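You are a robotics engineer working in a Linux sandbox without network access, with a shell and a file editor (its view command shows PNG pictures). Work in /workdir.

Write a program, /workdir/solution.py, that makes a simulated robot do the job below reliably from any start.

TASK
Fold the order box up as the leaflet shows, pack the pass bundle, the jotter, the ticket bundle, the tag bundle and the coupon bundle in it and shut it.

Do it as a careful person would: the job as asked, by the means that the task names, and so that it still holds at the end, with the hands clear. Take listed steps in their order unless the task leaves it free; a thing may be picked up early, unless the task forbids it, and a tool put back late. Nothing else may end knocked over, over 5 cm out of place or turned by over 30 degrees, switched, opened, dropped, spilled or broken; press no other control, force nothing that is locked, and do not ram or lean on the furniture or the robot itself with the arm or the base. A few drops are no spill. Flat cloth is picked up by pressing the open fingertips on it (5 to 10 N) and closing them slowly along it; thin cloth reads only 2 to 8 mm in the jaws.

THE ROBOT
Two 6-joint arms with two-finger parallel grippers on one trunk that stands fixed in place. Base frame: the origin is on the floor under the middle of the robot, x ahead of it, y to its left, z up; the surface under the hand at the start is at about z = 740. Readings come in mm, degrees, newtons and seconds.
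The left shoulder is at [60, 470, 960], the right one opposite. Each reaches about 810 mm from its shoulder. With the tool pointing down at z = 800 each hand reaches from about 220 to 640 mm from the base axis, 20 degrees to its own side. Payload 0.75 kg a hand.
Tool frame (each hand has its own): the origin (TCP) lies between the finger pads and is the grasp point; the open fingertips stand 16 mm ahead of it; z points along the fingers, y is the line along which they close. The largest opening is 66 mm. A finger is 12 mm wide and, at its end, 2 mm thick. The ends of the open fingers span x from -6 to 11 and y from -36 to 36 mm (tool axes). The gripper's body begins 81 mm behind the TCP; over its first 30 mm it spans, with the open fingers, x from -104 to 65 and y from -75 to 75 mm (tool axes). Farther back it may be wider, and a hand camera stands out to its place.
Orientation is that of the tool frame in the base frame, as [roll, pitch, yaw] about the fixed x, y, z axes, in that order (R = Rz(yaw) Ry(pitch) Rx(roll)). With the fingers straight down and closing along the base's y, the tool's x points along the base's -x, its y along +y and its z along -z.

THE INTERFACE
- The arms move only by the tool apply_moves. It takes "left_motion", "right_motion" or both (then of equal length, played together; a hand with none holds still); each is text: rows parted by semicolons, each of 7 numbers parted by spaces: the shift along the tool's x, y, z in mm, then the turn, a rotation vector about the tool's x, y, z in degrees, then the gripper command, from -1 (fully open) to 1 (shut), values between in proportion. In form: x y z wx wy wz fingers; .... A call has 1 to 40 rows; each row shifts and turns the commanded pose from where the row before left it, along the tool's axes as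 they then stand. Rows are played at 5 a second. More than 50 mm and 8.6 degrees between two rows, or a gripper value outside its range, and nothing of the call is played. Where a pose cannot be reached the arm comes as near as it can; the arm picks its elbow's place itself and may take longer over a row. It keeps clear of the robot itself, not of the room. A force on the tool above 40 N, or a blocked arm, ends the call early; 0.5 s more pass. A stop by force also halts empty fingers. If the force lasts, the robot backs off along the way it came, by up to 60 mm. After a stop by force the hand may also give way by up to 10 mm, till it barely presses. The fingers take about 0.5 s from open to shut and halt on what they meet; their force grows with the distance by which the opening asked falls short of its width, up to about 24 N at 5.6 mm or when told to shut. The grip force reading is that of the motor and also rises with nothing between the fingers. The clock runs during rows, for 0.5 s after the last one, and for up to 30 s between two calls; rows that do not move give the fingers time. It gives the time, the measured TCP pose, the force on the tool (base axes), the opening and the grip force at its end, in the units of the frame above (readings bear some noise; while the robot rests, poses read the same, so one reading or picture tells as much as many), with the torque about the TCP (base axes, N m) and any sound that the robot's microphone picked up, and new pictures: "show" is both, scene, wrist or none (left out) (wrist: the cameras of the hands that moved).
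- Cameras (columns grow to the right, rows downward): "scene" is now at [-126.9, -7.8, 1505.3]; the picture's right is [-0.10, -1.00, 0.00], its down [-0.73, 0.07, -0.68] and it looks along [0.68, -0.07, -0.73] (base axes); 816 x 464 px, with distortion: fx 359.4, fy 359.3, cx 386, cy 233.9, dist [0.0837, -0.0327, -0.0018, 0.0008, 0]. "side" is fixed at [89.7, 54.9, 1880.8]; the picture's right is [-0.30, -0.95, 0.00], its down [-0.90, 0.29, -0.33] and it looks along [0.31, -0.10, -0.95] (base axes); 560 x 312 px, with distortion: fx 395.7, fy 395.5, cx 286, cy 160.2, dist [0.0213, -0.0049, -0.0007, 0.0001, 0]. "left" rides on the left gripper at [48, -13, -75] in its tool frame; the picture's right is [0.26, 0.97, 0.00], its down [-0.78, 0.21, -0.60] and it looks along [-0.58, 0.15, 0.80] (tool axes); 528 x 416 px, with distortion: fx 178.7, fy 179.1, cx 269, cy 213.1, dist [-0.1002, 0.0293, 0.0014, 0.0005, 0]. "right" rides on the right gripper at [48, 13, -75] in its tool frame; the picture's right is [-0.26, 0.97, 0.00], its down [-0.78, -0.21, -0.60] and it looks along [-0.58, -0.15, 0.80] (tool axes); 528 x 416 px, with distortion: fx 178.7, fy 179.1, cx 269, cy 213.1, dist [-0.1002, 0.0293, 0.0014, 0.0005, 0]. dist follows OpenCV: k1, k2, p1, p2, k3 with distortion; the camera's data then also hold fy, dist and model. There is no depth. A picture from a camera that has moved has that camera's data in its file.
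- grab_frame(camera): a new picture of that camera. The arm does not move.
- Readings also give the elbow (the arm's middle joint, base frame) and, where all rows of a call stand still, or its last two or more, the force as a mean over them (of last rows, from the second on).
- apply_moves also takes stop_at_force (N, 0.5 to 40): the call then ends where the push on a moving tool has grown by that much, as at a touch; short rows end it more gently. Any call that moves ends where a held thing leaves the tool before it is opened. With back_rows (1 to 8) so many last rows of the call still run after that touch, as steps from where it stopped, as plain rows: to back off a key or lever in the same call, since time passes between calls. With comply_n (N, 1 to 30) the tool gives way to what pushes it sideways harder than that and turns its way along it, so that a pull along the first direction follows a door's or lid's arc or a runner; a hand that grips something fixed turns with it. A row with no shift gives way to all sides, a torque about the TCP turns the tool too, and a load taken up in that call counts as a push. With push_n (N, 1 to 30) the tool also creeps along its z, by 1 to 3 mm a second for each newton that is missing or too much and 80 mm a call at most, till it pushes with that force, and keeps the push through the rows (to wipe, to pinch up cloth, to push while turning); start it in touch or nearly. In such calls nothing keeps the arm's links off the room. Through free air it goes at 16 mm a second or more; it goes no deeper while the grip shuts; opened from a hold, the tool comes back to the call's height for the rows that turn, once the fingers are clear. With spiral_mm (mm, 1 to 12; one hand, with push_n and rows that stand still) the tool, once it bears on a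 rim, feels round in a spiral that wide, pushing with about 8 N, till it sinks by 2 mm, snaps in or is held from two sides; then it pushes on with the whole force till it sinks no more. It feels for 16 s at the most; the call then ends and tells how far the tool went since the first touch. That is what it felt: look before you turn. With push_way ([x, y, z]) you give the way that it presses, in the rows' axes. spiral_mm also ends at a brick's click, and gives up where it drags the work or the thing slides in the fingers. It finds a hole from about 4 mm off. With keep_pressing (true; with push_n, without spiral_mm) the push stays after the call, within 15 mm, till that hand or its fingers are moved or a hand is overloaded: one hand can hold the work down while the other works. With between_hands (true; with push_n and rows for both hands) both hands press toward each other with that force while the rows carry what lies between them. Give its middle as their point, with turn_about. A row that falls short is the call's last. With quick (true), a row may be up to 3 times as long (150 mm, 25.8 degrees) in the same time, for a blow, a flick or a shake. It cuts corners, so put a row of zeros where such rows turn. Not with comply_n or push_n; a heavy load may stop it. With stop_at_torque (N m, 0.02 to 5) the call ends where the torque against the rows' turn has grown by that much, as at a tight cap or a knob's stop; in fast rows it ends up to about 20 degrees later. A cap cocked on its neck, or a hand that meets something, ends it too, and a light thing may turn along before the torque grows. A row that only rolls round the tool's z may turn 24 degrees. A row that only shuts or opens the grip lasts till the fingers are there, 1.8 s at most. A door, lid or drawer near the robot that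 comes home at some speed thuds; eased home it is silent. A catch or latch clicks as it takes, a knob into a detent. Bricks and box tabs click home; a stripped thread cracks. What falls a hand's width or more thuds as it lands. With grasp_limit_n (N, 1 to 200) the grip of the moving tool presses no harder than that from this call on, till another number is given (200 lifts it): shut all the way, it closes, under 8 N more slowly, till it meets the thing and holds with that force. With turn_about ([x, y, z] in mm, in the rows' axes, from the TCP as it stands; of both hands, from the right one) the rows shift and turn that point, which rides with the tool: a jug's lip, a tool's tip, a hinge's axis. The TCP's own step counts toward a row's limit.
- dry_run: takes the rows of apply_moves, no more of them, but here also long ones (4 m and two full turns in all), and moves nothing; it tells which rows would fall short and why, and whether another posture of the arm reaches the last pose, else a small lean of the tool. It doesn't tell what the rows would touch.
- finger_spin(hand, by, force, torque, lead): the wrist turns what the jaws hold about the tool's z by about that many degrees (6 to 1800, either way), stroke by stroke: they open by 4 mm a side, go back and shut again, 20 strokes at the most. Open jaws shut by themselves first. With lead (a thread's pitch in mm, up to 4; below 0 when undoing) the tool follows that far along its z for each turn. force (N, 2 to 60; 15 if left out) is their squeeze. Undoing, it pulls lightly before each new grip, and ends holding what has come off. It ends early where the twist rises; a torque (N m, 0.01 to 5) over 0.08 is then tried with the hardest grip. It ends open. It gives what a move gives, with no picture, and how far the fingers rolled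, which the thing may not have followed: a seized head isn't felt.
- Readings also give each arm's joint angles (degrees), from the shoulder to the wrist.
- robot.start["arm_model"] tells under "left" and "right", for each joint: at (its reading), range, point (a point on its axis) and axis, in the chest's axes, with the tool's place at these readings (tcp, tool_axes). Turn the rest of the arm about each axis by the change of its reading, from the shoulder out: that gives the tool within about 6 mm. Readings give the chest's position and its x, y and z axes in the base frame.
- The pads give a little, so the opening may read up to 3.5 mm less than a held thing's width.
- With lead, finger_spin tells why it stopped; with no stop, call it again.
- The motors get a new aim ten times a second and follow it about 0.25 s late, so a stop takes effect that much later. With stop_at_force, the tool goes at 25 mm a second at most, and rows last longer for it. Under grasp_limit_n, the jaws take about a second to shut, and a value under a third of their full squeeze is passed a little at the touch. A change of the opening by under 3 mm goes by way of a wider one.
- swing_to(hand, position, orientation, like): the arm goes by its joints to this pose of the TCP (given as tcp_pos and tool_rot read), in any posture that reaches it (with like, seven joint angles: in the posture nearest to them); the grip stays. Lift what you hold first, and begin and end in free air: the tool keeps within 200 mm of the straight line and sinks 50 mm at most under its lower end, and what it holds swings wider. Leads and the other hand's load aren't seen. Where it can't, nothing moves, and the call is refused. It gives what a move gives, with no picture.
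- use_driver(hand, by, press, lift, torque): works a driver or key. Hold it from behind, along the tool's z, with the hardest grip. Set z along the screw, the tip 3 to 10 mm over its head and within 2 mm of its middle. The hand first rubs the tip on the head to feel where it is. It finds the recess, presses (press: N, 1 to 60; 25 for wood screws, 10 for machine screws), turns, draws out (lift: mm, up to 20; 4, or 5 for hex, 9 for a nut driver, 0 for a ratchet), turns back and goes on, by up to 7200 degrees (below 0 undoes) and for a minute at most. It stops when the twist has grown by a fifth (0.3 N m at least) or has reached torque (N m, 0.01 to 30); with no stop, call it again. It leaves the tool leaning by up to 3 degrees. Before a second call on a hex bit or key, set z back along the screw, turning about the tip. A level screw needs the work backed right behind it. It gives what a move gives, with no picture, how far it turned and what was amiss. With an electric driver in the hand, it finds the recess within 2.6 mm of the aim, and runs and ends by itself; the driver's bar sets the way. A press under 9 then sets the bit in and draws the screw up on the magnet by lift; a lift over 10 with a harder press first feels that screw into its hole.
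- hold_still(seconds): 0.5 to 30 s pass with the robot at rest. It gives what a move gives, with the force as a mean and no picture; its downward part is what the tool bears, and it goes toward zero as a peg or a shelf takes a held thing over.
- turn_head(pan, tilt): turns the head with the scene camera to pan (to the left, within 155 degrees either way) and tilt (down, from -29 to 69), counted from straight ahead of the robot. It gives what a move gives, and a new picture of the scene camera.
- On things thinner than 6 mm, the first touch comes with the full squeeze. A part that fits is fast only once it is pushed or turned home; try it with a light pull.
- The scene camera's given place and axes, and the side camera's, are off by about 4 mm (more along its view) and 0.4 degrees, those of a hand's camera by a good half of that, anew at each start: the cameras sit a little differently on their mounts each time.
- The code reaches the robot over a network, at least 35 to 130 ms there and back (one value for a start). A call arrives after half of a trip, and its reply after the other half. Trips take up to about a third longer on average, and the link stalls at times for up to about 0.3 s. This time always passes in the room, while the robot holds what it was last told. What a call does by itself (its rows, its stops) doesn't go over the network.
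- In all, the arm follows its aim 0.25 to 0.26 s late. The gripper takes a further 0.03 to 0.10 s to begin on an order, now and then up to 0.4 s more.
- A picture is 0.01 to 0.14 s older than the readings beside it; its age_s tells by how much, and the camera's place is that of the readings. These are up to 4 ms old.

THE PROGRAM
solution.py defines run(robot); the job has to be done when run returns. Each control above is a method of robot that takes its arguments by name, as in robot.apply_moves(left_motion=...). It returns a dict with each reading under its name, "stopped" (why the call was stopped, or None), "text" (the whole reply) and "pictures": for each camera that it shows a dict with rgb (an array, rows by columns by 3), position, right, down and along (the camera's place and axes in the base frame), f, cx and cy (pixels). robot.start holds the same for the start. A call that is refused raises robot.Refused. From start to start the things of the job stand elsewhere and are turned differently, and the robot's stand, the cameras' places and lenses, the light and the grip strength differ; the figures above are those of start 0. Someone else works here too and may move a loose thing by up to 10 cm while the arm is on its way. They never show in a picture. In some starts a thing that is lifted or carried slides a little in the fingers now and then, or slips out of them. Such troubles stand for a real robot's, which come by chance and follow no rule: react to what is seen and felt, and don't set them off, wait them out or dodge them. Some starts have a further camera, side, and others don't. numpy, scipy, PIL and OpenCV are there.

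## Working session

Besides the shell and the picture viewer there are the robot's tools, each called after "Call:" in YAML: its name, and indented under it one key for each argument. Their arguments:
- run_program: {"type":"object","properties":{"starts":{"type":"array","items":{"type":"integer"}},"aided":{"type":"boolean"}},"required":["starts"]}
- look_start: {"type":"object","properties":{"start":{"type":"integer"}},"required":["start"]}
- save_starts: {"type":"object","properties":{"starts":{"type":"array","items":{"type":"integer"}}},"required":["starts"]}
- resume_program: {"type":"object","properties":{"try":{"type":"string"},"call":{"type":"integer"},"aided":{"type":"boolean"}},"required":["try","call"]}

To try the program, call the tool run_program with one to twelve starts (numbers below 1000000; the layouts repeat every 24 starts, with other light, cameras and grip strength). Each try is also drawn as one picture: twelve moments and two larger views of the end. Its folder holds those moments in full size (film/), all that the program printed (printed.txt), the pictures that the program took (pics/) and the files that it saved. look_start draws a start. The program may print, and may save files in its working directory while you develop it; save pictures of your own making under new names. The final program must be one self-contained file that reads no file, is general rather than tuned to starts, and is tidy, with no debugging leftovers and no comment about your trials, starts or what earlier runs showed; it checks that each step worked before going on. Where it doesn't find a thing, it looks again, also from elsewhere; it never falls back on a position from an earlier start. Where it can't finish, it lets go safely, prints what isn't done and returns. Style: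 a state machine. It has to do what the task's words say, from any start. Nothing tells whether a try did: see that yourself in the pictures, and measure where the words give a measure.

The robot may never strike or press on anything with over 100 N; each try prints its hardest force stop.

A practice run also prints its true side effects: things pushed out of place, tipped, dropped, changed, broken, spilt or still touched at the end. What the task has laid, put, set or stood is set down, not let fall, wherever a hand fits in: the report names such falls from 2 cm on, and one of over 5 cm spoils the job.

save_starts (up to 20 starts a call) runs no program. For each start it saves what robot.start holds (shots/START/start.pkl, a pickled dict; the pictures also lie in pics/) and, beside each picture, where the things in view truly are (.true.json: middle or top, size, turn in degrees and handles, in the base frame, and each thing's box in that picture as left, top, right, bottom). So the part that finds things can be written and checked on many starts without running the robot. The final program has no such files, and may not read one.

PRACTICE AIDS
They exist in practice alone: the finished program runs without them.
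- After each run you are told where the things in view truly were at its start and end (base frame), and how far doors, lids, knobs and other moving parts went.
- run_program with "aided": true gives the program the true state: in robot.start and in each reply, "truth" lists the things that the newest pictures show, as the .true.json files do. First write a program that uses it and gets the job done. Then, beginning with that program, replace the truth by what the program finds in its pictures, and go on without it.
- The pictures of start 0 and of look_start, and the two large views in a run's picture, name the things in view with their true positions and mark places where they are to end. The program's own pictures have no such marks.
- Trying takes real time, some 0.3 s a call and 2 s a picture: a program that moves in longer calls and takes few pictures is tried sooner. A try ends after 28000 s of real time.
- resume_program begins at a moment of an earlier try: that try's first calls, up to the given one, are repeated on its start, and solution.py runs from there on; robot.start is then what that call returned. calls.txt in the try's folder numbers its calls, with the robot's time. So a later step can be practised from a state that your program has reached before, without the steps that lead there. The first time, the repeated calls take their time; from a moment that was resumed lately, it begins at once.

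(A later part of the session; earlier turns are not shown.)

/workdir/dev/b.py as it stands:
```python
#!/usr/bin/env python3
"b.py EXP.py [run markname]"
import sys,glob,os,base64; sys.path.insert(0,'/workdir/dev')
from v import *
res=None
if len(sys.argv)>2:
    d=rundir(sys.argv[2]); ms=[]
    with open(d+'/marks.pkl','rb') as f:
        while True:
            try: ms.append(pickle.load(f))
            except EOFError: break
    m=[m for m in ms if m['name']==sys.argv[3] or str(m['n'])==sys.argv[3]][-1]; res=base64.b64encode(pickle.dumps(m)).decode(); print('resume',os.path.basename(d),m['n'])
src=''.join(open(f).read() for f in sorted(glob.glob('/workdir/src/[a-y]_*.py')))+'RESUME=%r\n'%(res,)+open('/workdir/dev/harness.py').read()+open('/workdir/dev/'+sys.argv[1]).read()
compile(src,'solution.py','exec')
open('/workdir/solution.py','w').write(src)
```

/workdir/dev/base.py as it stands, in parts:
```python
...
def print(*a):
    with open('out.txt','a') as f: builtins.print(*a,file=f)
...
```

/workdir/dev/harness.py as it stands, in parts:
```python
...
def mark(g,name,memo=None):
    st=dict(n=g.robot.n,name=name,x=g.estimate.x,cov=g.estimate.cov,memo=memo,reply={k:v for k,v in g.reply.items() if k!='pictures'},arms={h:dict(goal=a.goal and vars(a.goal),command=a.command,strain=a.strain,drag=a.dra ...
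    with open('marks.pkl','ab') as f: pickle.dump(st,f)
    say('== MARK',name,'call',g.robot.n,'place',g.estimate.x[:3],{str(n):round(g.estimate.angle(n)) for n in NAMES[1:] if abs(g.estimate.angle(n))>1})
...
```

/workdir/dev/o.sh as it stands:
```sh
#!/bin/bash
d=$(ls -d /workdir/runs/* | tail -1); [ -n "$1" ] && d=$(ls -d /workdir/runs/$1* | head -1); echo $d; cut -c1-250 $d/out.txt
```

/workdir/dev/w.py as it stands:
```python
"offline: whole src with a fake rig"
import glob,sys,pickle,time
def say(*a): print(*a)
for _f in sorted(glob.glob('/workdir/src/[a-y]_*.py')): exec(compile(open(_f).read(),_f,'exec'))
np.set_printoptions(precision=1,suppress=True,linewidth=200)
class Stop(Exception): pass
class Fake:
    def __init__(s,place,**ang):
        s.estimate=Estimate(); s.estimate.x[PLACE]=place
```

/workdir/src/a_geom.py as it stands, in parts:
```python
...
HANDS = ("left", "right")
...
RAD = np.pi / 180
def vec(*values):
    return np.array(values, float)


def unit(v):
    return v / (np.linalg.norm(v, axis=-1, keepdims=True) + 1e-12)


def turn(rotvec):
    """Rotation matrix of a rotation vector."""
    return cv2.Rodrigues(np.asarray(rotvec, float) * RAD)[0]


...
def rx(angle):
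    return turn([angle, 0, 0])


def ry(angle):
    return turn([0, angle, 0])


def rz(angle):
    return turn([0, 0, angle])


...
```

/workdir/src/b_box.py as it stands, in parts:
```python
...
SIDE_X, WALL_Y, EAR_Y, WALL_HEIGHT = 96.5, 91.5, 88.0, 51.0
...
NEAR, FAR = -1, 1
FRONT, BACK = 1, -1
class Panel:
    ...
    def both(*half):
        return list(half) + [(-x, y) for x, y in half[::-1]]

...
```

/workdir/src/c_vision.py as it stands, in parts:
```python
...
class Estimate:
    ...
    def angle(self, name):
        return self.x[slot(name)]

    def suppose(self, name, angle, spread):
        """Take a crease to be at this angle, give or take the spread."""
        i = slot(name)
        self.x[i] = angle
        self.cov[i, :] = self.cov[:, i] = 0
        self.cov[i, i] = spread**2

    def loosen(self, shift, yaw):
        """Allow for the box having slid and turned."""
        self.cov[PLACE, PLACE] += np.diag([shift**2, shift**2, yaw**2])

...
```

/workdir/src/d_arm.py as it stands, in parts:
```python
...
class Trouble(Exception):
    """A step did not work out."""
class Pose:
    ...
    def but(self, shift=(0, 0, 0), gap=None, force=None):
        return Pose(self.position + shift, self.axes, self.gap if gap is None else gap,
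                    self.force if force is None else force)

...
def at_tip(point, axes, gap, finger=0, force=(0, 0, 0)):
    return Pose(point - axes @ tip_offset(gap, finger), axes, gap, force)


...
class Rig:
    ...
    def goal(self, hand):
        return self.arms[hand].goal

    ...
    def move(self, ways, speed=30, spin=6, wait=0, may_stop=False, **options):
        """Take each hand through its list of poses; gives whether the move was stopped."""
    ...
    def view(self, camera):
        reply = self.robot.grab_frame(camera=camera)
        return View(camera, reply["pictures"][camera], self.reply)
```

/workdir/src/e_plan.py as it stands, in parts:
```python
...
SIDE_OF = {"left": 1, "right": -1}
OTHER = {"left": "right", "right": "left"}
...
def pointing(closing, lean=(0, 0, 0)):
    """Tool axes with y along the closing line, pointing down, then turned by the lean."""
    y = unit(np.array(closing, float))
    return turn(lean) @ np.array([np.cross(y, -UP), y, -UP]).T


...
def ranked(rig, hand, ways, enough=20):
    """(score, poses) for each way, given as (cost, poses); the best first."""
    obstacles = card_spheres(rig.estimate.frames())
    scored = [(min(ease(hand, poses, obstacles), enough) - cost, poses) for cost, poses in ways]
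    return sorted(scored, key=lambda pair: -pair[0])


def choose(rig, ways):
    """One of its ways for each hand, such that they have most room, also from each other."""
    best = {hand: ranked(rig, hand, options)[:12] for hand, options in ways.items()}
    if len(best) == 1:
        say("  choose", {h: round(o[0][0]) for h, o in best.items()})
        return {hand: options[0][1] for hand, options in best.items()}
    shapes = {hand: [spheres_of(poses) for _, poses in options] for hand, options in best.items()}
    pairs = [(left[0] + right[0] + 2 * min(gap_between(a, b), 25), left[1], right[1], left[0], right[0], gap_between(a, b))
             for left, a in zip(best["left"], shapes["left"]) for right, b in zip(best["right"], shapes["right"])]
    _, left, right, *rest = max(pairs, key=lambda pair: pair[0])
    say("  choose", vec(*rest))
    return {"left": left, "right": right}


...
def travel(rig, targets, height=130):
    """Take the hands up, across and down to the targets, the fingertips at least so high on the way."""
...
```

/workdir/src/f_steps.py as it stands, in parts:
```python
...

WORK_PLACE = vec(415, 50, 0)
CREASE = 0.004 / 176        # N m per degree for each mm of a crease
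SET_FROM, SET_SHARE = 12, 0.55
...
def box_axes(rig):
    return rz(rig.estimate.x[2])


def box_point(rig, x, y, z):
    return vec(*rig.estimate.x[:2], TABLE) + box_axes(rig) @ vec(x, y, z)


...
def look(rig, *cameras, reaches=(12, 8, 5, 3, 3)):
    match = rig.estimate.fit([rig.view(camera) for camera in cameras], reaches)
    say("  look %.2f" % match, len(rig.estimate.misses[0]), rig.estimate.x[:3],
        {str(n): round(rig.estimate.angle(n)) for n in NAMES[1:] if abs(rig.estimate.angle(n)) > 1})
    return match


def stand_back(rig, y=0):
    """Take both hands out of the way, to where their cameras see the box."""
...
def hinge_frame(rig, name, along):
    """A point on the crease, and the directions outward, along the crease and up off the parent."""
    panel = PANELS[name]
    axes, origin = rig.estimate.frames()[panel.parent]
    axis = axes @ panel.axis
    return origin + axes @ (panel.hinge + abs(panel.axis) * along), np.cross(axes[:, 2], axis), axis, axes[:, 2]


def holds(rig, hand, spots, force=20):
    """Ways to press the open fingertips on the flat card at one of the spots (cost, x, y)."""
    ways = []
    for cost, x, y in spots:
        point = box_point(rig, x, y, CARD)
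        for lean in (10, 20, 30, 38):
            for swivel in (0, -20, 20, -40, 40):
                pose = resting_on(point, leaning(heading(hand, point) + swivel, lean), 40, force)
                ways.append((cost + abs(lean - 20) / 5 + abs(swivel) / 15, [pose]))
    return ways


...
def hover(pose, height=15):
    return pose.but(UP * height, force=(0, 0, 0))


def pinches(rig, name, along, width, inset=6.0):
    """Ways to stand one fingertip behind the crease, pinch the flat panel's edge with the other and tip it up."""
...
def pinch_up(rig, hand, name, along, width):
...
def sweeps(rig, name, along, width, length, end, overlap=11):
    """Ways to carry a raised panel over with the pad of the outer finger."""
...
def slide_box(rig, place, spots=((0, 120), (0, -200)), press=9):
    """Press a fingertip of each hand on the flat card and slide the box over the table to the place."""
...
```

```bash
cd /workdir; dev/o.sh | cut -c1-200
```

```text
/workdir/runs/026_start2
  choose [ 18.   18.  173.8]
   TRUTH 41 ['scene'] ([415.0, 53.0, 742.0], 1.0, 0) {}
  look 0.96 562 [413.9  49.8   0.3] {}
== MARK placed call 43 place [413.9  49.8   0.3] {}
  choose {'right': 15}
('side', -1) gap 63.6
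   TRUTH 50 ['scene'] ([414.0, 55.0, 741.0], 1.0, 0) {'front wall': 0.8, 'near side': 15.0}
  look 0.99 371 [412.9  51.7   0.1] {"('side', -1)": 10}
  choose {'left': 7}
('side', 1) gap 64.0
   TRUTH 58 ['scene'] ([411.0, 56.0, 741.0], 1.0, 0) {'front wall': 0.6, 'near side': 15.0}
  look 0.95 402 [410.4  52.4   1. ] {"('side', -1)": 10, "('side', 1)": 12}
  choose {'right': 20}
('wing', -1) gap 56.3
   TRUTH 66 ['scene'] ([414.0, 58.0, 742.0], 1.0, 0) {'near lid wing': 10.2, 'near side': 15.0}
  look 0.98 398 [411.7  53.6   0.9] {"('side', -1)": 10, "('wing', -1)": 7, "('side', 1)": 12}
  choose {'right': 20}
('wing', 1) gap 56.3
   TRUTH 74 ['scene'] ([413.0, 57.0, 742.0], 1.0, 0) {'near lid wing': 10.2, 'near side': 15.0}
  look 0.99 394 [411.   52.5   0.4] {"('side', -1)": 11, "('wing', -1)": 7, "('side', 1)": 12, "('wing', 1)": 4}
  choose {'right': 20}
flap gap 56.7
   TRUTH 82 ['scene'] ([413.0, 58.0, 741.0], 1.0, 0) {'near lid wing': 10.2, 'near side': 15.0, 'lid flap': 15.9}
  look 0.98 393 [411.8  53.7   0.4] {'flap': 16, "('side', -1)": 11, "('wing', -1)": 7, "('side', 1)": 12, "('wing', 1)": 4}
  choose {'left': 20}
top gap 65.9
   TRUTH 90 ['scene'] ([414.0, 58.0, 742.0], 1.0, 0) {'inner wall': -1.4, 'wall top': 7.1, 'near lid wing': 10.2, 'near side': 15.0}
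  look 0.94 405 [412.4  55.    0.4] {'top': 3, 'inner': 3, 'flap': 15, "('side', -1)": 11, "('wing', -1)": 7, "('side', 1)": 12, "('wing', 1)": 4}
```

```bash
cd /workdir; cat > src/g_fold.py <<'E'


# ------------------------------------------------------------------ folding

HOLD_SPOTS = {"right": [(0, 0, -60), (1, -20, -75), (2, 0, -105)], "left": [(0, 0, 60), (1, 20, 75), (2, 0, 105)]}


def take_places(rig, ways):
    """Bring each hand down to the first pose of its way."""
    travel(rig, {hand: hover(poses[0]) for hand, poses in ways.items()})
    rig.move({hand: [hover(poses[0], 0), poses[0]] for hand, poses in ways.items()}, speed=4)


def let_go(rig, hand):
    rig.move({hand: [hover(rig.goal(hand), 0), hover(rig.goal(hand))]})


def fold_over(rig, hand, name, along, width, length, peak, spots, dwell=8):
    """Fold a raised panel over to the peak angle and hold it there till the crease has set."""
    holder = OTHER[hand]
    ways = choose(rig, {hand: sweeps(rig, name, along, width, length, peak), holder: holds(rig, holder, spots)})
    take_places(rig, ways)
    poses = ways[hand]
    rig.move({hand: poses[1:]}, speed=8, wait=int(5 * dwell))
    rig.view(hand)
    rest = (SET_SHARE + 0.09 * (dwell > 0)) * (peak - SET_FROM)
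    back = int(len(poses) * max(rest - 25, 0) / peak)
    rig.move({hand: [pose.but(force=(0, 0, 0)) for pose in poses[back:][::-1]]}, speed=10)
    let_go(rig, holder)
    rig.estimate.suppose(name, rest, 6)
    rig.estimate.loosen(3, 1.5)


def ear_tucks(rig, side, end, peak, radius=35, depth=22):
    """Ways to push an ear round with one finger and squeeze it toward its side wall with both."""
    name = "ear", side, end
    hinge, out, _, inward = hinge_frame(rig, name, 147.6 - depth)
    out, inward = (unit(v * (1, 1, 0)) for v in (out, inward))
    lean_out = depth * max(np.cos(rig.estimate.angle(("side", side)) * RAD), 0)
    start = rig.estimate.angle(name)

    def way(flip, pitch, tilt):
        axes = turn(out * np.cross(out, inward)[2] * -tilt) @ pointing(inward * flip, inward * pitch)

        def pose(ahead, across, gap):
            return at_tip(hinge + out * ahead + inward * across, axes, gap, flip)
        poses = [pose(radius * np.cos(a), radius * np.sin(a) - 4, 54) for a in np.linspace(start - 28, 100, 9) * RAD]
        squeezed = 24 * np.tan((180 - peak) * RAD) + 2
        return poses + [pose(-22, 26, 48), pose(-32, squeezed, squeezed + 1.5 + lean_out), pose(-32, 25, 54),
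                        pose(0, radius, 54), pose(radius * 0.8, radius * 0.6, 54)]

    return [(abs(pitch) / 3 + abs(tilt), way(flip, pitch, tilt))
            for flip in (1, -1) for pitch in (0, 10, -10, 20, -20) for tilt in (0,)]


def tuck_ear(rig, hand, side, end, peak=150):
    holder = OTHER[hand]
    ways = choose(rig, {hand: ear_tucks(rig, side, end, peak), holder: holds(rig, holder, HOLD_SPOTS[holder])})
    take_places(rig, ways)
    poses = ways[hand]
    rig.move({hand: poses[1:-5]}, speed=10)
    rig.view(hand)
    rig.move({hand: poses[-5:-3]}, speed=6, wait=20)
    rig.view(hand)
    rig.move({hand: poses[-3:]}, speed=10)
    rig.view(hand)
    let_go(rig, holder)
    rig.estimate.suppose(("ear", side, end), 83, 8)
    rig.estimate.loosen(3, 1.5)


def front_rolls(rig, start):
    """Ways to scoop the front wall up, roll the inner wall over and squeeze it home."""
    box = box_axes(rig)

    def way(flip, pitch):
        def pose(y, z, tilt, gap, push=0, down=0):
            axes = box @ rx(-tilt) @ pointing((0, flip, 0), (0, pitch, 0))
            return at_tip(box_point(rig, 0, y, z), axes, gap, -flip, box @ vec(0, -push, -down))
        return [pose(start + 12, 5, 40, 0), pose(start - 12, 5, 40, 0), pose(172, 25, 40, 0, 1), pose(158, 48, 40, 0, 2),
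                pose(135, 68, 42, 0, 2), pose(108, 79, 46, 0, 2), pose(86, 80, 50, 58, 2), pose(59, 78, 50, 52, 5),
                pose(53, 66, 37, 50, 5), pose(51, 54, 24, 46, 5), pose(54, 39, 12, 40, 5, 2), pose(62, 27, 3, 31, 5, 2),
                pose(72, 20, 0, 21, 4, 2), pose(88, 18, 0, 0, 3), pose(74, 18, 0, 30)]

    return [(abs(pitch) / 3, way(flip, pitch)) for flip in (1, -1) for pitch in (0, 10, -10)]
E
cat > dev/e9.py <<'E'
VERBOSE=False
def experiment(g,st):
    global VERBOSE
    E=g.estimate
    for s,hand,al in ((NEAR,'right',-55),(FAR,'left',55)):
        name=('side',s)
        pinch_up(g,hand,name,al,51.1); stand_back(g); look(g,'scene',hand)
        fold_over(g,hand,name,al,51.1,176,150,HOLD_SPOTS[OTHER[hand]]); stand_back(g); look(g,'scene',*HANDS)
    mark(g,'sides')
    for hand,e in (('left',FRONT),('right',BACK)):
        for s in (NEAR,FAR):
            VERBOSE=(s==NEAR and e==FRONT)
            tuck_ear(g,hand,s,e); stand_back(g); look(g,'scene',*HANDS)
    mark(g,'ears')
E
python3 dev/b.py e9.py 26 placed
```

```text
resume 026_start2 43
```

Call:
resume_program:
  try: "runs/026_start2"
  call: 43
  aided: true

```text
start 2: the program ran to its end; ended at 167 s after 39 calls; force stops 1, the hardest at 64 N; side effects: order box front is still touched; picture: runs/027_start2/film.png
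truly, at the start (base frame, mm): order box middle [411.0, 80.0, 741.0], turned -172.0 degrees; pass bundle middle [373.0, 376.0, 748.0], turned -28.0 degrees; order box inside top [411.0, 78.0, 743.0], turned -172.0 degrees; jotter middle [561.0, 384.0, 748.0], turned 42.0 degrees; ticket bundle middle [626.0, -300.0, 748.0], turned -62.0 degrees; tag bundle middle [332.0, -444.0, 748.0], turned 96.0 degrees; coupon bundle middle [509.0, -386.0, 748.0], turned -136.0 degrees; order box right lid wing middle [332.0, -166.0, 741.0], turned to 0.0 degrees (shut 90.0, open 0.0); order box right front ear middle [274.0, 180.0, 741.0], turned to -0.0 degrees (shut 90.0, open 0.0); order box right back ear middle [306.0, -52.0, 741.0], turned to 0.0 degrees (shut 90.0, open 0.0); order box right side middle [289.0, 63.0, 741.0], turned to 0.0 degrees (shut 90.0, open 0.0); order box front wall middle [394.0, 196.0, 741.0], turned to -0.0 degrees (shut 90.0, open 0.0); order box lid middle [442.0, -147.0, 741.0], turned to 0.0 degrees (shut 90.0, open 0.0); order box wall top middle [390.0, 225.0, 741.0], turned to -0.0 degrees (shut 90.0, open 0.0); order box back wall middle [427.0, -36.0, 741.0], turned to -0.0 degrees (shut 90.0, open 0.0); order box inner wall middle [387.0, 253.0, 741.0], turned to -0.0 degrees (shut 90.0, open 0.0)
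truly, at the end (base frame, mm): order box middle [420.0, 57.0, 742.0], turned -176.0 degrees; pass bundle middle [373.0, 376.0, 748.0], turned -28.0 degrees; order box inside top [420.0, 55.0, 743.0], turned -176.0 degrees; jotter middle [561.0, 384.0, 748.0], turned 42.0 degrees; ticket bundle middle [626.0, -300.0, 748.0], turned -62.0 degrees; tag bundle middle [332.0, -444.0, 748.0], turned 96.0 degrees; coupon bundle middle [509.0, -386.0, 748.0], turned -136.0 degrees; order box right front ear middle [309.0, 167.0, 766.0], turned to -9.9 degrees (shut 90.0, open 0.0); order box back wall middle [428.0, -60.0, 741.0], turned to -0.0 degrees (shut 90.0, open 0.0); order box right side middle [322.0, 50.0, 767.0], turned to 85.2 degrees (shut 90.0, open 0.0); order box right back ear middle [324.0, -66.0, 766.0], turned to -9.9 degrees (shut 90.0, open 0.0); order box front wall middle [413.0, 174.0, 741.0], turned to -0.0 degrees (shut 90.0, open 0.0); order box wall top middle [411.0, 203.0, 742.0], turned to 1.3 degrees (shut 90.0, open 0.0); order box left back ear middle [528.0, -54.0, 767.0], turned to -1.1 degrees (shut 90.0, open 0.0); order box left side middle [520.0, 63.0, 767.0], turned to 82.4 degrees (shut 90.0, open 0.0); order box inner wall middle [409.0, 231.0, 742.0], turned to -0.1 degrees (shut 90.0, open 0.0)
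truly, parts that move: order box right lid wing turns from 90 (shut) to 0 (open) degrees: 0 at the start, 0 to 0.4 on the way, 0.4 at the end; order box right front ear turns from 90 (shut) to 0 (open) degrees: -0 at the start, -24 to 0.4 on the way, -9.9 at the end; order box right back ear turns from 90 (shut) to 0 (open) degrees: 0 at the start, -23.9 to 0.2 on the way, -9.9 at the end; order box right side turns from 90 (shut) to 0 (open) degrees: 0 at the start, 0 to 144.9 on the way, 85.2 at the end; order box front wall turns from 90 (shut) to 0 (open) degrees: -0 at the start, -0 to 0.6 on the way, -0 at the end; order box lid turns from 90 (shut) to 0 (open) degrees: 0 at the start, -0.2 to 0 on the way, -0 at the end; order box wall top turns from 90 (shut) to 0 (open) degrees: -0 at the start, -0 to 1.3 on the way, 1.3 at the end; order box back wall turns from 90 (shut) to 0 (open) degrees: -0 at the start, -0 to 0.2 on the way, -0 at the end
```

```bash
cd /workdir; dev/o.sh | cut -c1-220
```

```text
/workdir/runs/027_start2
  choose {'right': 15}
   TRUTH 50 ['scene'] ([414.0, 56.0, 741.0], 0.0, 0) {'front wall': 0.6, 'near side': 15.0}
  look 0.99 370 [413.3  52.8  -0.1] {"('side', -1)": 10}
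  choose [19. 20. 25.]
   TRUTH 60 ['scene'] ([416.0, 56.0, 741.0], 1.0, 0) {'near front ear': -10.0, 'near back ear': -10.0, 'near side': 85.4}
  look 0.85 601 [414.4  52.9   0.3] {"('side', -1)": 84}
  choose {'left': 7}
   TRUTH 69 ['scene'] ([413.0, 58.0, 741.0], 1.0, 0) {'near front ear': -10.0, 'near back ear': -10.0, 'near side': 85.3}
  look 0.86 444 [412.2  53.9   0.9] {"('side', -1)": 84, "('side', 1)": 16}
  choose [17.5 19.  33. ]
   TRUTH 79 ['scene'] ([412.0, 59.0, 741.0], 2.0, 0) {'near back ear': -9.9, 'near front ear': -9.9, 'far back ear': -1.1}
  look 0.86 578 [411.1  55.3   1.4] {"('side', -1)": 84, "('side', 1)": 84}
== MARK sides call 81 place [411.1  55.3   1.4] {"('side', -1)": 84, "('side', 1)": 84}
  choose [-158.2   20.    70.6]
82 t167 l tip [-116.8  111.8    2.6] err [  4.9  -6.7 207.1] 1.9 F [-0.1  0.3  2.2] gap 54.4 0.3 stopped in row 12 (left hand): the force on the tool passed its limit at 64 N (the readings are from after the stop); the c
82 t167 r tip [ -0.8 -62.8  17.8] err [-0.8 -2.7 -1.9] 0.3 F [-1.7 -2.8 -0.2] gap 39.7 0.0 stopped in row 12 (left hand): the force on the tool passed its limit at 64 N (the readings are from after the stop); the command
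t)
         ~~~~~~~~~~^^^^^^
  File "solution.py", line 1053, in experiment
    tuck_ear(g,hand,s,e); stand_back(g); look(g,'scene',*HANDS)
    ~~~~~~~~^^^^^^^^^^^^
  File "solution.py", line 964, in tuck_ear
    take_places(rig, ways)
    ~~~~~~~~~~~^^^^^^^^^^^
  File "solution.py", line 915, in take_places
    travel(rig, {hand: hover(poses[0]) for hand, poses in ways.items()})
    ~~~~~~^^^^^^^^^^^^^^^^^^^^^^^^^^^^^^^^^^^^^^^^^^^^^^^^^^^^^^^^^^^^^^
  File "solution.py", line 747, in travel
    rig.move(ways, speed=40, spin=8)
    ~~~~~~~~^^^^^^^^^^^^^^^^^^^^^^^^
  File "solution.py", line 629, in move
    raise Trouble("a move was cut short: %s" % (reply["stopped"] or "out of reach"))
<run_path>.Trouble: a move was cut short: stopped in row 12 (left hand): the force on the tool passed its limit at 64 N (the readings are from after the stop); the commanded pose is now the measured one
```

```bash
cd /workdir; sed -i 's/hinge_frame(rig, name, 147.6 - depth)/hinge_frame(rig, name, side * (147.6 - depth))/' src/g_fold.py
python3 - <<'E'
s=open('/workdir/src/e_plan.py').read()
s=s.replace('''    if len(best) == 1:
''','''    for hand, options in best.items():
        if options[0][0] < -12:
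            raise Trouble("the %s hand has no room" % hand)
    if len(best) == 1:
''')
open('/workdir/src/e_plan.py','w').write(s)
s=open('/workdir/dev/e9.py').read()
a=s.index("    for s,hand,al"); b=s.index("    for hand,e in")
open('/workdir/dev/e10.py','w').write(s[:a]+s[b:])
E
python3 dev/b.py e10.py 27 sides
```

```text
resume 027_start2 81
```

Call:
resume_program:
  try: "runs/027_start2"
  call: 81
  aided: true

```text
start 2: the program ran to its end; ended at 243 s after 39 calls; force stops 0; side effects: none; picture: runs/028_start2/film.png
truly, at the start (base frame, mm): order box middle [411.0, 80.0, 741.0], turned -172.0 degrees; pass bundle middle [373.0, 376.0, 748.0], turned -28.0 degrees; order box inside top [411.0, 78.0, 743.0], turned -172.0 degrees; jotter middle [561.0, 384.0, 748.0], turned 42.0 degrees; ticket bundle middle [626.0, -300.0, 748.0], turned -62.0 degrees; tag bundle middle [332.0, -444.0, 748.0], turned 96.0 degrees; coupon bundle middle [509.0, -386.0, 748.0], turned -136.0 degrees; order box right lid wing middle [332.0, -166.0, 741.0], turned to 0.0 degrees (shut 90.0, open 0.0); order box right front ear middle [274.0, 180.0, 741.0], turned to -0.0 degrees (shut 90.0, open 0.0); order box right back ear middle [306.0, -52.0, 741.0], turned to 0.0 degrees (shut 90.0, open 0.0); order box right side middle [289.0, 63.0, 741.0], turned to 0.0 degrees (shut 90.0, open 0.0); order box front wall middle [394.0, 196.0, 741.0], turned to -0.0 degrees (shut 90.0, open 0.0); order box lid middle [442.0, -147.0, 741.0], turned to 0.0 degrees (shut 90.0, open 0.0); order box wall top middle [390.0, 225.0, 741.0], turned to -0.0 degrees (shut 90.0, open 0.0); order box back wall middle [427.0, -36.0, 741.0], turned to -0.0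 degrees (shut 90.0, open 0.0); order box inner wall middle [387.0, 253.0, 741.0], turned to -0.0 degrees (shut 90.0, open 0.0)
truly, at the end (base frame, mm): order box middle [428.0, 64.0, 741.0], turned -175.0 degrees; pass bundle middle [373.0, 376.0, 748.0], turned -28.0 degrees; order box inside top [428.0, 63.0, 743.0], turned -175.0 degrees; jotter middle [561.0, 384.0, 748.0], turned 42.0 degrees; ticket bundle middle [626.0, -300.0, 748.0], turned -62.0 degrees; tag bundle middle [332.0, -444.0, 748.0], turned 96.0 degrees; coupon bundle middle [509.0, -386.0, 748.0], turned -136.0 degrees; order box right back ear middle [341.0, -61.0, 767.0], turned to 1.8 degrees (shut 90.0, open 0.0); order box right front ear middle [319.0, 172.0, 767.0], turned to 0.3 degrees (shut 90.0, open 0.0); order box wall top middle [415.0, 210.0, 742.0], turned to -0.0 degrees (shut 90.0, open 0.0); order box front wall middle [417.0, 181.0, 742.0], turned to 0.0 degrees (shut 90.0, open 0.0); order box inner wall middle [412.0, 238.0, 742.0], turned to 1.2 degrees (shut 90.0, open 0.0); order box back wall middle [438.0, -53.0, 741.0], turned to -0.0 degrees (shut 90.0, open 0.0); order box right lid wing middle [337.0, -178.0, 742.0], turned to 0.4 degrees (shut 90.0, open 0.0); order box lid middle [448.0, -164.0, 741.0], turned to 0.0 degrees (shut 90.0, open 0.0); order box right side middle [330.0, 55.0, 767.0], turned to 85.6 degrees (shut 90.0, open 0.0)
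truly, parts that move: order box right lid wing turns from 90 (shut) to 0 (open) degrees: 0 at the start, 0 to 0.4 on the way, 0.4 at the end; order box right front ear turns from 90 (shut) to 0 (open) degrees: -0 at the start, -24 to 5.8 on the way, 0.3 at the end; order box right back ear turns from 90 (shut) to 0 (open) degrees: 0 at the start, -23.9 to 10.6 on the way, 1.8 at the end; order box right side turns from 90 (shut) to 0 (open) degrees: 0 at the start, 0 to 144.9 on the way, 85.6 at the end; order box front wall turns from 90 (shut) to 0 (open) degrees: -0 at the start, -3.7 to 0.9 on the way, 0 at the end; order box lid turns from 90 (shut) to 0 (open) degrees: 0 at the start, -0.2 to 0 on the way, 0 at the end; order box wall top turns from 90 (shut) to 0 (open) degrees: -0 at the start, -0 to 1.7 on the way, -0 at the end; order box back wall turns from 90 (shut) to 0 (open) degrees: -0 at the start, -3.9 to 1 on the way, -0 at the end
```

```bash
cd /workdir; dev/o.sh | cut -c1-240
```

```text
/workdir/runs/028_start2
  choose [13.2 20.  26.9]
82 t170 l tip [-145.7  119.4   45.6] err [1.1 0.4 0.1] 0.3 F [ 0.6 -1.8  2.1] gap 54.2 0.0  
82 t170 r tip [ -2.3 -63.1  15.8] err [-2.3 -3.  -3.8] 0.6 F [-0.8 -0.8  2.1] gap 39.7 0.2  
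83 t172 l tip [-146.   119.8   29.5] err [ 0.8  0.9 -1. ] 0.3 F [-0.2  0.   1.8] gap 54.2 0.1  
83 t172 r tip [ -2.4 -62.2   4.5] err [-2.3 -2.2 -0.2] 0.5 F [ 4.2  6.  22.4] gap 39.7 0.1  
84 t174 l tip [-99.3  91.2  27.4] err [-3.2  8.8 -3. ] 2.1 F [-5.8 10.   3.5] gap 53.8 0.0  
   TRUTH 85 ['left'] ([421.0, 54.0, 741.0], -1.0, 0) {'near back ear': -9.9, 'near side': 123.1, 'far back ear': -1.1, 'far side': 82.6, 'wall top': 0.8, 'inner wall': 1.3}
86 t180 l tip [-94.8  58.4  29.9] err [-1.4  2.2 -0.5] 0.6 F [-3.8  5.1  1.3] gap 19.7 0.1  
   TRUTH 87 ['left'] ([421.0, 53.0, 741.0], -1.0, 0) {'near front ear': 0.7, 'near side': 106.2, 'near back ear': -9.9, 'far back ear': -1.1, 'far side': 82.6, 'wall top': 0.8, 'inner wall': 1.3}
88 t182 l tip [-106.4  114.9   31.9] err [-1.  -1.2  1.4] 0.8 F [ 1.9 -4.9 -2.8] gap 53.8 0.1  
   TRUTH 89 ['left'] ([421.0, 53.0, 741.0], -1.0, 0) {'near front ear': 5.2, 'near back ear': -9.9, 'near side': 104.7, 'far back ear': -1.1, 'far side': 82.6, 'wall top': 0.7, 'inner wall': 1.3}
90 t184 r tip [ -0.9 -59.4  17.9] err [-0.8  0.6 -1.8] 0.4 F [ 1.   1.4 -3.5] gap 39.7 0.0  
91 t190 l tip [-53.  145.4 170.5] err [-0.  -0.3  1. ] 0.2 F [ 4.2 -3.7 -0.6] gap 65.5 0.1  
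91 t190 r tip [ -44.8 -148.6  167.8] err [ 1.8  1.4 -1.7] 0.4 F [ 3.7  4.1 -1.8] gap 65.9 0.1  
   TRUTH 92 ['scene'] ([427.0, 54.0, 741.0], -2.0, 0) {'near front ear': 1.8, 'near back ear': -9.9, 'wall top': 0.7, 'inner wall': 1.3, 'near side': 85.5}
   TRUTH 93 ['left'] ([427.0, 54.0, 741.0], -2.0, 0) {'near front ear': 1.8, 'near back ear': -9.9, 'wall top': 0.7, 'inner wall': 1.3, 'near side': 85.5}
   TRUTH 94 ['right'] ([427.0, 54.0, 741.0], -2.0, 0) {'near front ear': 1.8, 'near back ear': -9.9, 'wall top': 0.7, 'inner wall': 1.3, 'near side': 85.5}
  look 0.88 615 [425.   50.8  -2.1] {"('side', -1)": 84, "('ear', -1, 1)": 82, "('side', 1)": 84}
  choose [ 4.2 20.  44.5]
   TRUTH 105 ['scene'] ([413.0, 54.0, 742.0], 2.0, 0) {'near front ear': 1.7, 'near back ear': -9.9, 'inner wall': 1.2, 'far front ear': 2.8}
  look 0.80 576 [411.8  50.5   1.6] {"('side', -1)": 85, "('ear', -1, 1)": 81, "('side', 1)": 84, "('ear', 1, 1)": 83}
  choose [19.  16.9 42. ]
   TRUTH 118 ['scene'] ([428.0, 64.0, 741.0], 5.0, 0) {'near back ear': 1.8, 'inner wall': 1.2, 'near side': 85.6}
  look 0.86 585 [425.8  60.3   4.8] {"('side', -1)": 85, "('ear', -1, 1)": 81, "('ear', -1, -1)": 81, "('side', 1)": 84, "('ear', 1, 1)": 82}
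Traceback (most recent call last):
  File "solution.py", line 1037, in run
    try: experiment(g,st)
         ~~~~~~~~~~^^^^^^
  File "solution.py", line 1051, in experiment
    tuck_ear(g,hand,s,e); stand_back(g); look(g,'scene',*HANDS)
    ~~~~~~~~^^^^^^^^^^^^
  File "solution.py", line 966, in tuck_ear
    ways = choose(rig, {hand: ear_tucks(rig, side, end, peak), holder: holds(rig, holder, HOLD_SPOTS[holder])})
  File "solution.py", line 715, in choose
    raise Trouble("the %s hand has no room" % hand)
<run_path>.Trouble: the right hand has no room
```

```bash
cd /workdir; python3 - <<'E'
s=open('/workdir/src/g_fold.py').read()
a=s.index("def ear_tucks("); b=s.index("def front_rolls(")
s=s[:a]+'''def ear_turns(rig, side, end, peak, radius=36):
    """Ways to take an ear between the fingers from above and turn it about its crease."""
    box = box_axes(rig)
    start = rig.estimate.angle(("ear", side, end))
    hinge = box_point(rig, side * (SIDE_X + 1), end * EAR_Y, 22)

    def way(flip, pitch, lean):
        def pose(angle, gap):
            turned = box @ rz(side * end * angle)
            axes = ry(-lean) @ turned @ pointing((flip, 0, 0), (pitch, 0, 0))
            return at_tip(hinge + turned @ vec(0, end * radius, 0), axes, gap)
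        return [pose(start, 36), *[pose(angle, 0) for angle in np.linspace(start, peak, 12)],
                pose(110, 0), pose(84, 0), pose(84, 24)]

    return [(abs(pitch) / 3 + lean, way(flip, pitch, lean))
            for flip in (1, -1) for pitch in (0, 10, -10) for lean in (0, 3, 6)]


def turn_ear(rig, hand, side, end, peak=148):
    holder = OTHER[hand]
    ways = choose(rig, {hand: ear_turns(rig, side, end, peak), holder: holds(rig, holder, HOLD_SPOTS[holder])})
    poses = ways[hand]
    travel(rig, {hand: hover(poses[0], 45), holder: hover(ways[holder][0])})
    take_places(rig, ways, True)
    rig.move({hand: poses[1:2]}, wait=2)
    rig.move({hand: poses[2:7]}, spin=7)
    rig.view(hand)
    rig.move({hand: poses[7:-3]}, spin=7, wait=25)
    rig.view(hand)
    rig.move({hand: poses[-3:-1]}, spin=7)
    rig.move({hand: [poses[-1], hover(poses[-1], 45)]}, speed=15)
    let_go(rig, holder)
    rig.estimate.suppose(("ear", side, end), 83, 8)
    rig.estimate.loosen(3, 1.5)


'''+s[b:]
s=s.replace('''def take_places(rig, ways):''','''def take_places(rig, ways, there=False):''').replace('''    travel(rig, {hand: hover(poses[0]) for hand, poses in ways.items()})
    rig.move({hand: [hover(poses[0], 0)''','''    if not there:
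        travel(rig, {hand: hover(poses[0]) for hand, poses in ways.items()})
    rig.move({hand: [hover(poses[0], 0)''')
s=s.replace('''HOLD_SPOTS = {"right": [(0, 0, -60), (1, -20, -75), (2, 0, -105)], "left": [(0, 0, 60), (1, 20, 75), (2, 0, 105)]}''','''HOLD_SPOTS = {hand: [(0, 0, 55 * s), (1, -20, 70 * s), (2, 0, 110 * s)] for hand, s in SIDE_OF.items()}''')
open('/workdir/src/g_fold.py','w').write(s)
s=open('/workdir/src/f_steps.py').read()
s=s.replace("swivel, lean), 40, force)","swivel, lean), 56, force)").replace("WORK_PLACE = vec(415, 50, 0)","WORK_PLACE = vec(405, 15, 0)")
open('/workdir/src/f_steps.py','w').write(s)
E
cat > dev/t6.py <<'E'
exec(open('dev/w.py').read())
for x in (395,405,415):
  for y in (0,15,30):
    g=Fake((x,y,0)); out=[]
    for name,hand,al,w in ((('side',FAR),'left',72,51),(('side',NEAR),'right',-55,51)):
        a=ranked(g,hand,pinches(g,name,al,w))[0][0]; g.estimate.suppose(name,14,1)
        b=ranked(g,hand,sweeps(g,name,al,w,176,140))[0][0]; g.estimate.suppose(name,85,1); out.append('%s %s %d/%d'%(name,hand[0],a,b))
    for hand,e in (('left',FRONT),('right',BACK)):
        for s in (NEAR,FAR): out.append('ear%d%d %d'%(s,e,ranked(g,hand,ear_turns(g,s,e,148))[0][0]))
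    print(x,y,' | '.join(out))
E
python3 dev/t6.py
```

```text
395 0 ('side', 1) l 10/15 | ('side', -1) r 0/6 | ear-11 20 | ear11 16 | ear-1-1 20 | ear1-1 16
395 15 ('side', 1) l 13/17 | ('side', -1) r 0/6 | ear-11 20 | ear11 20 | ear-1-1 20 | ear1-1 10
395 30 ('side', 1) l 14/17 | ('side', -1) r 0/6 | ear-11 20 | ear11 20 | ear-1-1 20 | ear1-1 0
405 0 ('side', 1) l 2/15 | ('side', -1) r 10/16 | ear-11 20 | ear11 14 | ear-1-1 20 | ear1-1 14
405 15 ('side', 1) l 10/15 | ('side', -1) r 10/16 | ear-11 20 | ear11 17 | ear-1-1 20 | ear1-1 3
405 30 ('side', 1) l 8/17 | ('side', -1) r 10/16 | ear-11 20 | ear11 20 | ear-1-1 20 | ear1-1 -7
415 0 ('side', 1) l -3/12 | ('side', -1) r 20/20 | ear-11 20 | ear11 7 | ear-1-1 20 | ear1-1 7
415 15 ('side', 1) l 2/15 | ('side', -1) r 19/20 | ear-11 20 | ear11 14 | ear-1-1 20 | ear1-1 -3
415 30 ('side', 1) l 8/15 | ('side', -1) r 17/20 | ear-11 20 | ear11 17 | ear-1-1 20 | ear1-1 -16
```

```bash
cd /workdir; cat > dev/e10.py <<'E'
VERBOSE=False
def experiment(g,st):
    global VERBOSE
    E=g.estimate
    for s in (NEAR,FAR):
        for e in (FRONT,BACK): E.suppose(('ear',s,e),-4,6)
    slide_box(g,vec(392,5,0)); mark(g,'sides2')
    for hand,e in (('left',FRONT),('right',BACK)):
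        for s in (NEAR,FAR):
            VERBOSE=(s==NEAR and e==FRONT)
            turn_ear(g,hand,s,e); stand_back(g); look(g,'scene',*HANDS)
    mark(g,'ears')
E
python3 dev/b.py e10.py 27 sides
```

```text
resume 027_start2 81
```

Call:
resume_program:
  try: "runs/027_start2"
  call: 81
  aided: true

```text
start 2: the program ran to its end; ended at 297 s after 67 calls; force stops 0; side effects: none; picture: runs/029_start2/film.png
truly, at the start (base frame, mm): order box middle [411.0, 80.0, 741.0], turned -172.0 degrees; pass bundle middle [373.0, 376.0, 748.0], turned -28.0 degrees; order box inside top [411.0, 78.0, 743.0], turned -172.0 degrees; jotter middle [561.0, 384.0, 748.0], turned 42.0 degrees; ticket bundle middle [626.0, -300.0, 748.0], turned -62.0 degrees; tag bundle middle [332.0, -444.0, 748.0], turned 96.0 degrees; coupon bundle middle [509.0, -386.0, 748.0], turned -136.0 degrees; order box right lid wing middle [332.0, -166.0, 741.0], turned to 0.0 degrees (shut 90.0, open 0.0); order box right front ear middle [274.0, 180.0, 741.0], turned to -0.0 degrees (shut 90.0, open 0.0); order box right back ear middle [306.0, -52.0, 741.0], turned to 0.0 degrees (shut 90.0, open 0.0); order box right side middle [289.0, 63.0, 741.0], turned to 0.0 degrees (shut 90.0, open 0.0); order box front wall middle [394.0, 196.0, 741.0], turned to -0.0 degrees (shut 90.0, open 0.0); order box lid middle [442.0, -147.0, 741.0], turned to 0.0 degrees (shut 90.0, open 0.0); order box wall top middle [390.0, 225.0, 741.0], turned to -0.0 degrees (shut 90.0, open 0.0); order box back wall middle [427.0, -36.0, 741.0], turned to -0.0 degrees (shut 90.0, open 0.0); order box inner wall middle [387.0, 253.0, 741.0], turned to -0.0 degrees (shut 90.0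, open 0.0)
truly, at the end (base frame, mm): order box middle [398.0, 11.0, 742.0], turned -179.0 degrees; pass bundle middle [373.0, 376.0, 748.0], turned -28.0 degrees; order box inside top [398.0, 10.0, 743.0], turned -179.0 degrees; jotter middle [561.0, 384.0, 748.0], turned 42.0 degrees; ticket bundle middle [626.0, -300.0, 748.0], turned -62.0 degrees; tag bundle middle [332.0, -444.0, 748.0], turned 96.0 degrees; coupon bundle middle [509.0, -386.0, 748.0], turned -136.0 degrees; order box right back ear middle [330.0, -83.0, 769.0], turned to 81.5 degrees (shut 90.0, open 0.0); order box right front ear middle [327.0, 101.0, 769.0], turned to 83.6 degrees (shut 90.0, open 0.0); order box back wall middle [401.0, -106.0, 742.0], turned to -0.1 degrees (shut 90.0, open 0.0); order box wall top middle [395.0, 157.0, 742.0], turned to 0.5 degrees (shut 90.0, open 0.0); order box inner wall middle [394.0, 186.0, 742.0], turned to -0.0 degrees (shut 90.0, open 0.0); order box front wall middle [396.0, 128.0, 742.0], turned to 0.0 degrees (shut 90.0, open 0.0); order box lid middle [404.0, -218.0, 741.0], turned to 0.0 degrees (shut 90.0, open 0.0); order box left back ear middle [472.0, -78.0, 770.0], turned to 84.2 degrees (shut 90.0, open 0.0); order box left front ear middle [467.0, 104.0, 770.0], turned to 83.6 degrees (shut 90.0, open 0.0)
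truly, parts that move: order box right lid wing turns from 90 (shut) to 0 (open) degrees: 0 at the start, 0 to 0.4 on the way, 0.4 at the end; order box right front ear turns from 90 (shut) to 0 (open) degrees: -0 at the start, -9.9 to 146.6 on the way, 83.6 at the end; order box right back ear turns from 90 (shut) to 0 (open) degrees: 0 at the start, -9.9 to 140 on the way, 81.5 at the end; order box right side turns from 90 (shut) to 0 (open) degrees: 0 at the start, 0 to 89.9 on the way, 85.9 at the end; order box front wall turns from 90 (shut) to 0 (open) degrees: -0 at the start, -0.1 to 0.3 on the way, 0 at the end; order box lid turns from 90 (shut) to 0 (open) degrees: 0 at the start, -0.1 to 0.1 on the way, 0 at the end; order box wall top turns from 90 (shut) to 0 (open) degrees: -0 at the start, -0 to 0.5 on the way, 0.5 at the end; order box back wall turns from 90 (shut) to 0 (open) degrees: -0 at the start, -0.6 to 0.2 on the way, -0.1 at the end
```

```bash
cd /workdir; dev/o.sh | cut -c1-240
```

```text
/workdir/runs/029_start2
  choose [ 18.   18.  127.1]
   TRUTH 88 ['scene'] ([397.0, 13.0, 742.0], 1.0, 0) {'near back ear': -9.9, 'near front ear': -9.9, 'far front ear': -1.1}
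  look 0.96 568 [395.2  10.1   0.9] {"('side', -1)": 84, "('ear', -1, 1)": -9, "('ear', -1, -1)": -9, "('side', 1)": 84, "('ear', 1, 1)": -2}
== MARK sides2 call 90 place [395.2  10.1   0.9] {"('side', -1)": 84, "('ear', -1, 1)": -9, "('ear', -1, -1)": -9, "('side', 1)": 84, "('ear', 1, 1)": -2}
  choose [20.  18.  28.3]
91 t181 l tip [-102.7  123.7   68.7] err [0.5 0.1 1.7] 0.4 F [ 0.4 -1.1  1.8] gap 35.9 0.1  
91 t181 r tip [   1.  -110.8   18.7] err [ 1.  -0.8 -1. ] 0.2 F [ 1.3 -0.   1.6] gap 56.1 0.0  
92 t184 l tip [-103.4  124.    22.8] err [-0.3  0.4  0.8] 0.3 F [ 0.8 -1.6  1.2] gap 35.9 0.0  
92 t184 r tip [  -0.1 -110.3    4.5] err [-0.  -0.3 -0.2] 0.4 F [ 5.4  6.1 24.2] gap 55.9 0.0  
93 t185 l tip [-103.3  123.8   22.6] err [-0.2  0.2  0.6] 0.5 F [ 1.5 -1.5  8.4] gap 1.9 32.7  
94 t189 l tip [-65.5 104.9  23. ] err [0.1 0.3 1. ] 0.8 F [-1.8  3.6  2. ] gap 1.9 33.0  
   TRUTH 95 ['left'] ([397.0, 13.0, 741.0], 1.0, 0) {'near front ear': 61.2, 'near back ear': -9.9, 'far back ear': -1.1, 'near side': 89.6}
96 t198 l tip [-77.9  56.7  23. ] err [ 0.5 -0.7  1. ] 1.0 F [-0.9  2.2  5. ] gap 1.9 33.2  
97 t199 l tip [-77.9  56.7  23. ] err [ 0.5 -0.7  1. ] 0.9 F [-0.9  1.3  5.4] gap 1.9 32.8  
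   TRUTH 98 ['left'] ([397.0, 13.0, 741.0], 1.0, 0) {'near front ear': 146.6, 'near side': 89.0, 'near back ear': -9.9, 'far back ear': -1.1}
99 t201 l tip [-61.4  91.2  23. ] err [ 0.2 -0.6  1. ] 0.4 F [ 5.8 -7.7 -3.2] gap 1.9 32.2  
100 t203 l tip [-62.8  94.   66.3] err [-1.1  2.2 -0.7] 0.1 F [-0.4  0.5 -2.7] gap 23.7 0.1  
101 t205 r tip [   0.1 -110.4   18.5] err [ 0.1 -0.4 -1.2] 0.4 F [ 0.8  0.7 -4.1] gap 56.1 0.1  
102 t208 l tip [-46.6 150.2 168.9] err [ 0.6  0.7 -0.6] 0.2 F [ 4.  -3.8 -0.6] gap 65.9 0.0  
102 t208 r tip [ -46.3 -149.5  167.7] err [ 1.6 -0.3 -1.9] 0.2 F [ 4.5  4.9 -0.4] gap 65.9 0.1  
   TRUTH 103 ['scene'] ([397.0, 13.0, 742.0], 1.0, 0) {'near front ear': 83.6, 'near back ear': -9.9, 'far back ear': -1.1}
   TRUTH 104 ['left'] ([397.0, 13.0, 742.0], 1.0, 0) {'near front ear': 83.6, 'near back ear': -9.9, 'far back ear': -1.1}
   TRUTH 105 ['right'] ([397.0, 13.0, 742.0], 1.0, 0) {'near front ear': 83.6, 'near back ear': -9.9, 'far back ear': -1.1}
  look 0.96 564 [395.   10.    0.9] {"('side', -1)": 85, "('ear', -1, 1)": 83, "('ear', -1, -1)": -9, "('side', 1)": 84, "('ear', 1, 1)": -2}
  choose [19.9 19.  35.2]
   TRUTH 117 ['scene'] ([397.0, 12.0, 741.0], 1.0, 0) {'near front ear': 83.6, 'near back ear': -9.9, 'far front ear': 83.7}
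  look 0.96 565 [394.9   8.8   0.7] {"('side', -1)": 85, "('ear', -1, 1)": 82, "('ear', -1, -1)": -9, "('side', 1)": 84, "('ear', 1, 1)": 86}
  choose [15.3 16.7 31.2]
   TRUTH 132 ['scene'] ([397.0, 11.0, 742.0], 1.0, 0) {'near back ear': 81.6, 'near front ear': 83.6, 'far front ear': 83.6}
  look 0.97 563 [395.5   8.1   0.6] {"('side', -1)": 85, "('ear', -1, 1)": 82, "('ear', -1, -1)": 81, "('side', 1)": 84, "('ear', 1, 1)": 86}
  choose [15.3 13.9 56.8]
   TRUTH 146 ['scene'] ([398.0, 11.0, 742.0], 1.0, 0) {'near back ear': 81.5, 'near front ear': 83.6, 'far back ear': 84.2, 'far front ear': 83.6}
  look 0.97 580 [397.   8.   1.] {"('side', -1)": 85, "('ear', -1, 1)": 80, "('ear', -1, -1)": 79, "('side', 1)": 84, "('ear', 1, 1)": 86, "('ear', 1, -1)": 84}
== MARK ears call 148 place [397.   8.   1.] {"('side', -1)": 85, "('ear', -1, 1)": 80, "('ear', -1, -1)": 79, "('side', 1)": 84, "('ear', 1, 1)": 86, "('ear', 1, -1)": 84}
```

```bash
cd /workdir; cat > dev/e11.py <<'E'
VERBOSE=False
def experiment(g,st):
    global VERBOSE
    E=g.estimate
    pinch_up(g,'left','top',0,55.9); E.suppose('top',6,4); E.suppose('inner',0,3)
    stand_back(g); look(g,'scene','left'); mark(g,'frontpinched')
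    W=choose(g,{'left':sweeps(g,'top',0,55.9,176,85),'right':holds(g,'right',HOLD_SPOTS['right'])})
    take_places(g,W); P=W['left']; VERBOSE=True
    g.move({'left':P[1:6]},speed=8); g.view('left')
    g.move({'left':P[6:]},speed=8); g.view('left'); g.view('right')
    g.move({'left':[p.but(force=(0,0,0)) for p in P[::-1][:-3]]+[hover(P[0],25)]},speed=10); g.view('left'); g.view('right')
    mark(g,'frontswept')
    Q=choose(g,{'left':front_rolls(g,195)})['left']
    travel(g,{'left':hover(Q[0])},60)
    for i,q in enumerate(Q):
        g.move({'left':[q]},speed=7,wait=2*(i==13))
        if i>1: g.view('right')
    g.view('left')
E
python3 dev/b.py e11.py 29 ears
```

```text
resume 029_start2 148
```

Call:
resume_program:
  try: "runs/029_start2"
  call: 148
  aided: true

```text
start 2: the program ran to its end; ended at 350 s after 42 calls; force stops 0; side effects: order box is still touched; order box front is still touched; order box inner is still touched; order box back is still touched; picture: runs/030_start2/film.png
truly, at the start (base frame, mm): order box middle [411.0, 80.0, 741.0], turned -172.0 degrees; pass bundle middle [373.0, 376.0, 748.0], turned -28.0 degrees; order box inside top [411.0, 78.0, 743.0], turned -172.0 degrees; jotter middle [561.0, 384.0, 748.0], turned 42.0 degrees; ticket bundle middle [626.0, -300.0, 748.0], turned -62.0 degrees; tag bundle middle [332.0, -444.0, 748.0], turned 96.0 degrees; coupon bundle middle [509.0, -386.0, 748.0], turned -136.0 degrees; order box right lid wing middle [332.0, -166.0, 741.0], turned to 0.0 degrees (shut 90.0, open 0.0); order box right front ear middle [274.0, 180.0, 741.0], turned to -0.0 degrees (shut 90.0, open 0.0); order box right back ear middle [306.0, -52.0, 741.0], turned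 to 0.0 degrees (shut 90.0, open 0.0); order box right side middle [289.0, 63.0, 741.0], turned to 0.0 degrees (shut 90.0, open 0.0); order box front wall middle [394.0, 196.0, 741.0], turned to -0.0 degrees (shut 90.0, open 0.0); order box lid middle [442.0, -147.0, 741.0], turned to 0.0 degrees (shut 90.0, open 0.0); order box wall top middle [390.0, 225.0, 741.0], turned to -0.0 degrees (shut 90.0, open 0.0); order box back wall middle [427.0, -36.0, 741.0], turned to -0.0 degrees (shut 90.0, open 0.0); order box inner wall middle [387.0, 253.0, 741.0], turned to -0.0 degrees (shut 90.0, open 0.0)
truly, at the end (base frame, mm): order box middle [400.0, 7.0, 741.0], turned -180.0 degrees; pass bundle middle [373.0, 376.0, 748.0], turned -28.0 degrees; order box inside top [400.0, 5.0, 743.0], turned -180.0 degrees; jotter middle [561.0, 384.0, 748.0], turned 42.0 degrees; ticket bundle middle [626.0, -300.0, 748.0], turned -62.0 degrees; tag bundle middle [332.0, -444.0, 748.0], turned 96.0 degrees; coupon bundle middle [509.0, -386.0, 748.0], turned -136.0 degrees; order box wall top middle [400.0, 96.0, 793.0], turned to 80.5 degrees (shut 90.0, open 0.0); order box inner wall middle [400.0, 82.0, 771.0], turned to 75.6 degrees (shut 90.0, open 0.0); order box front wall middle [400.0, 99.0, 767.0], turned to 88.6 degrees (shut 90.0, open 0.0); order box back wall middle [401.0, -111.0, 742.0], turned to 0.1 degrees (shut 90.0, open 0.0); order box right back ear middle [332.0, -86.0, 768.0], turned to 81.4 degrees (shut 90.0, open 0.0); order box left front ear middle [468.0, 95.0, 768.0], turned to 89.8 degrees (shut 90.0, open 0.0); order box right front ear middle [332.0, 95.0, 768.0], turned to 89.5 degrees (shut 90.0, open 0.0); order box left back ear middle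 [469.0, -84.0, 768.0], turned to 84.2 degrees (shut 90.0, open 0.0); order box right side middle [303.0, 6.0, 767.0], turned to 88.5 degrees (shut 90.0, open 0.0)
truly, parts that move: order box right lid wing turns from 90 (shut) to 0 (open) degrees: 0 at the start, 0 to 0.4 on the way, 0.4 at the end; order box right front ear turns from 90 (shut) to 0 (open) degrees: -0 at the start, -9.9 to 146.6 on the way, 89.5 at the end; order box right back ear turns from 90 (shut) to 0 (open) degrees: 0 at the start, -9.9 to 140 on the way, 81.4 at the end; order box right side turns from 90 (shut) to 0 (open) degrees: 0 at the start, 0 to 89.9 on the way, 88.5 at the end; order box front wall turns from 90 (shut) to 0 (open) degrees: -0 at the start, -0.2 to 91.4 on the way, 88.6 at the end; order box lid turns from 90 (shut) to 0 (open) degrees: 0 at the start, -0.1 to 0.1 on the way, 0 at the end; order box wall top turns from 90 (shut) to 0 (open) degrees: -0 at the start, -0 to 80.5 on the way, 80.5 at the end; order box back wall turns from 90 (shut) to 0 (open) degrees: -0 at the start, -0.6 to 0.2 on the way, 0.1 at the end
```

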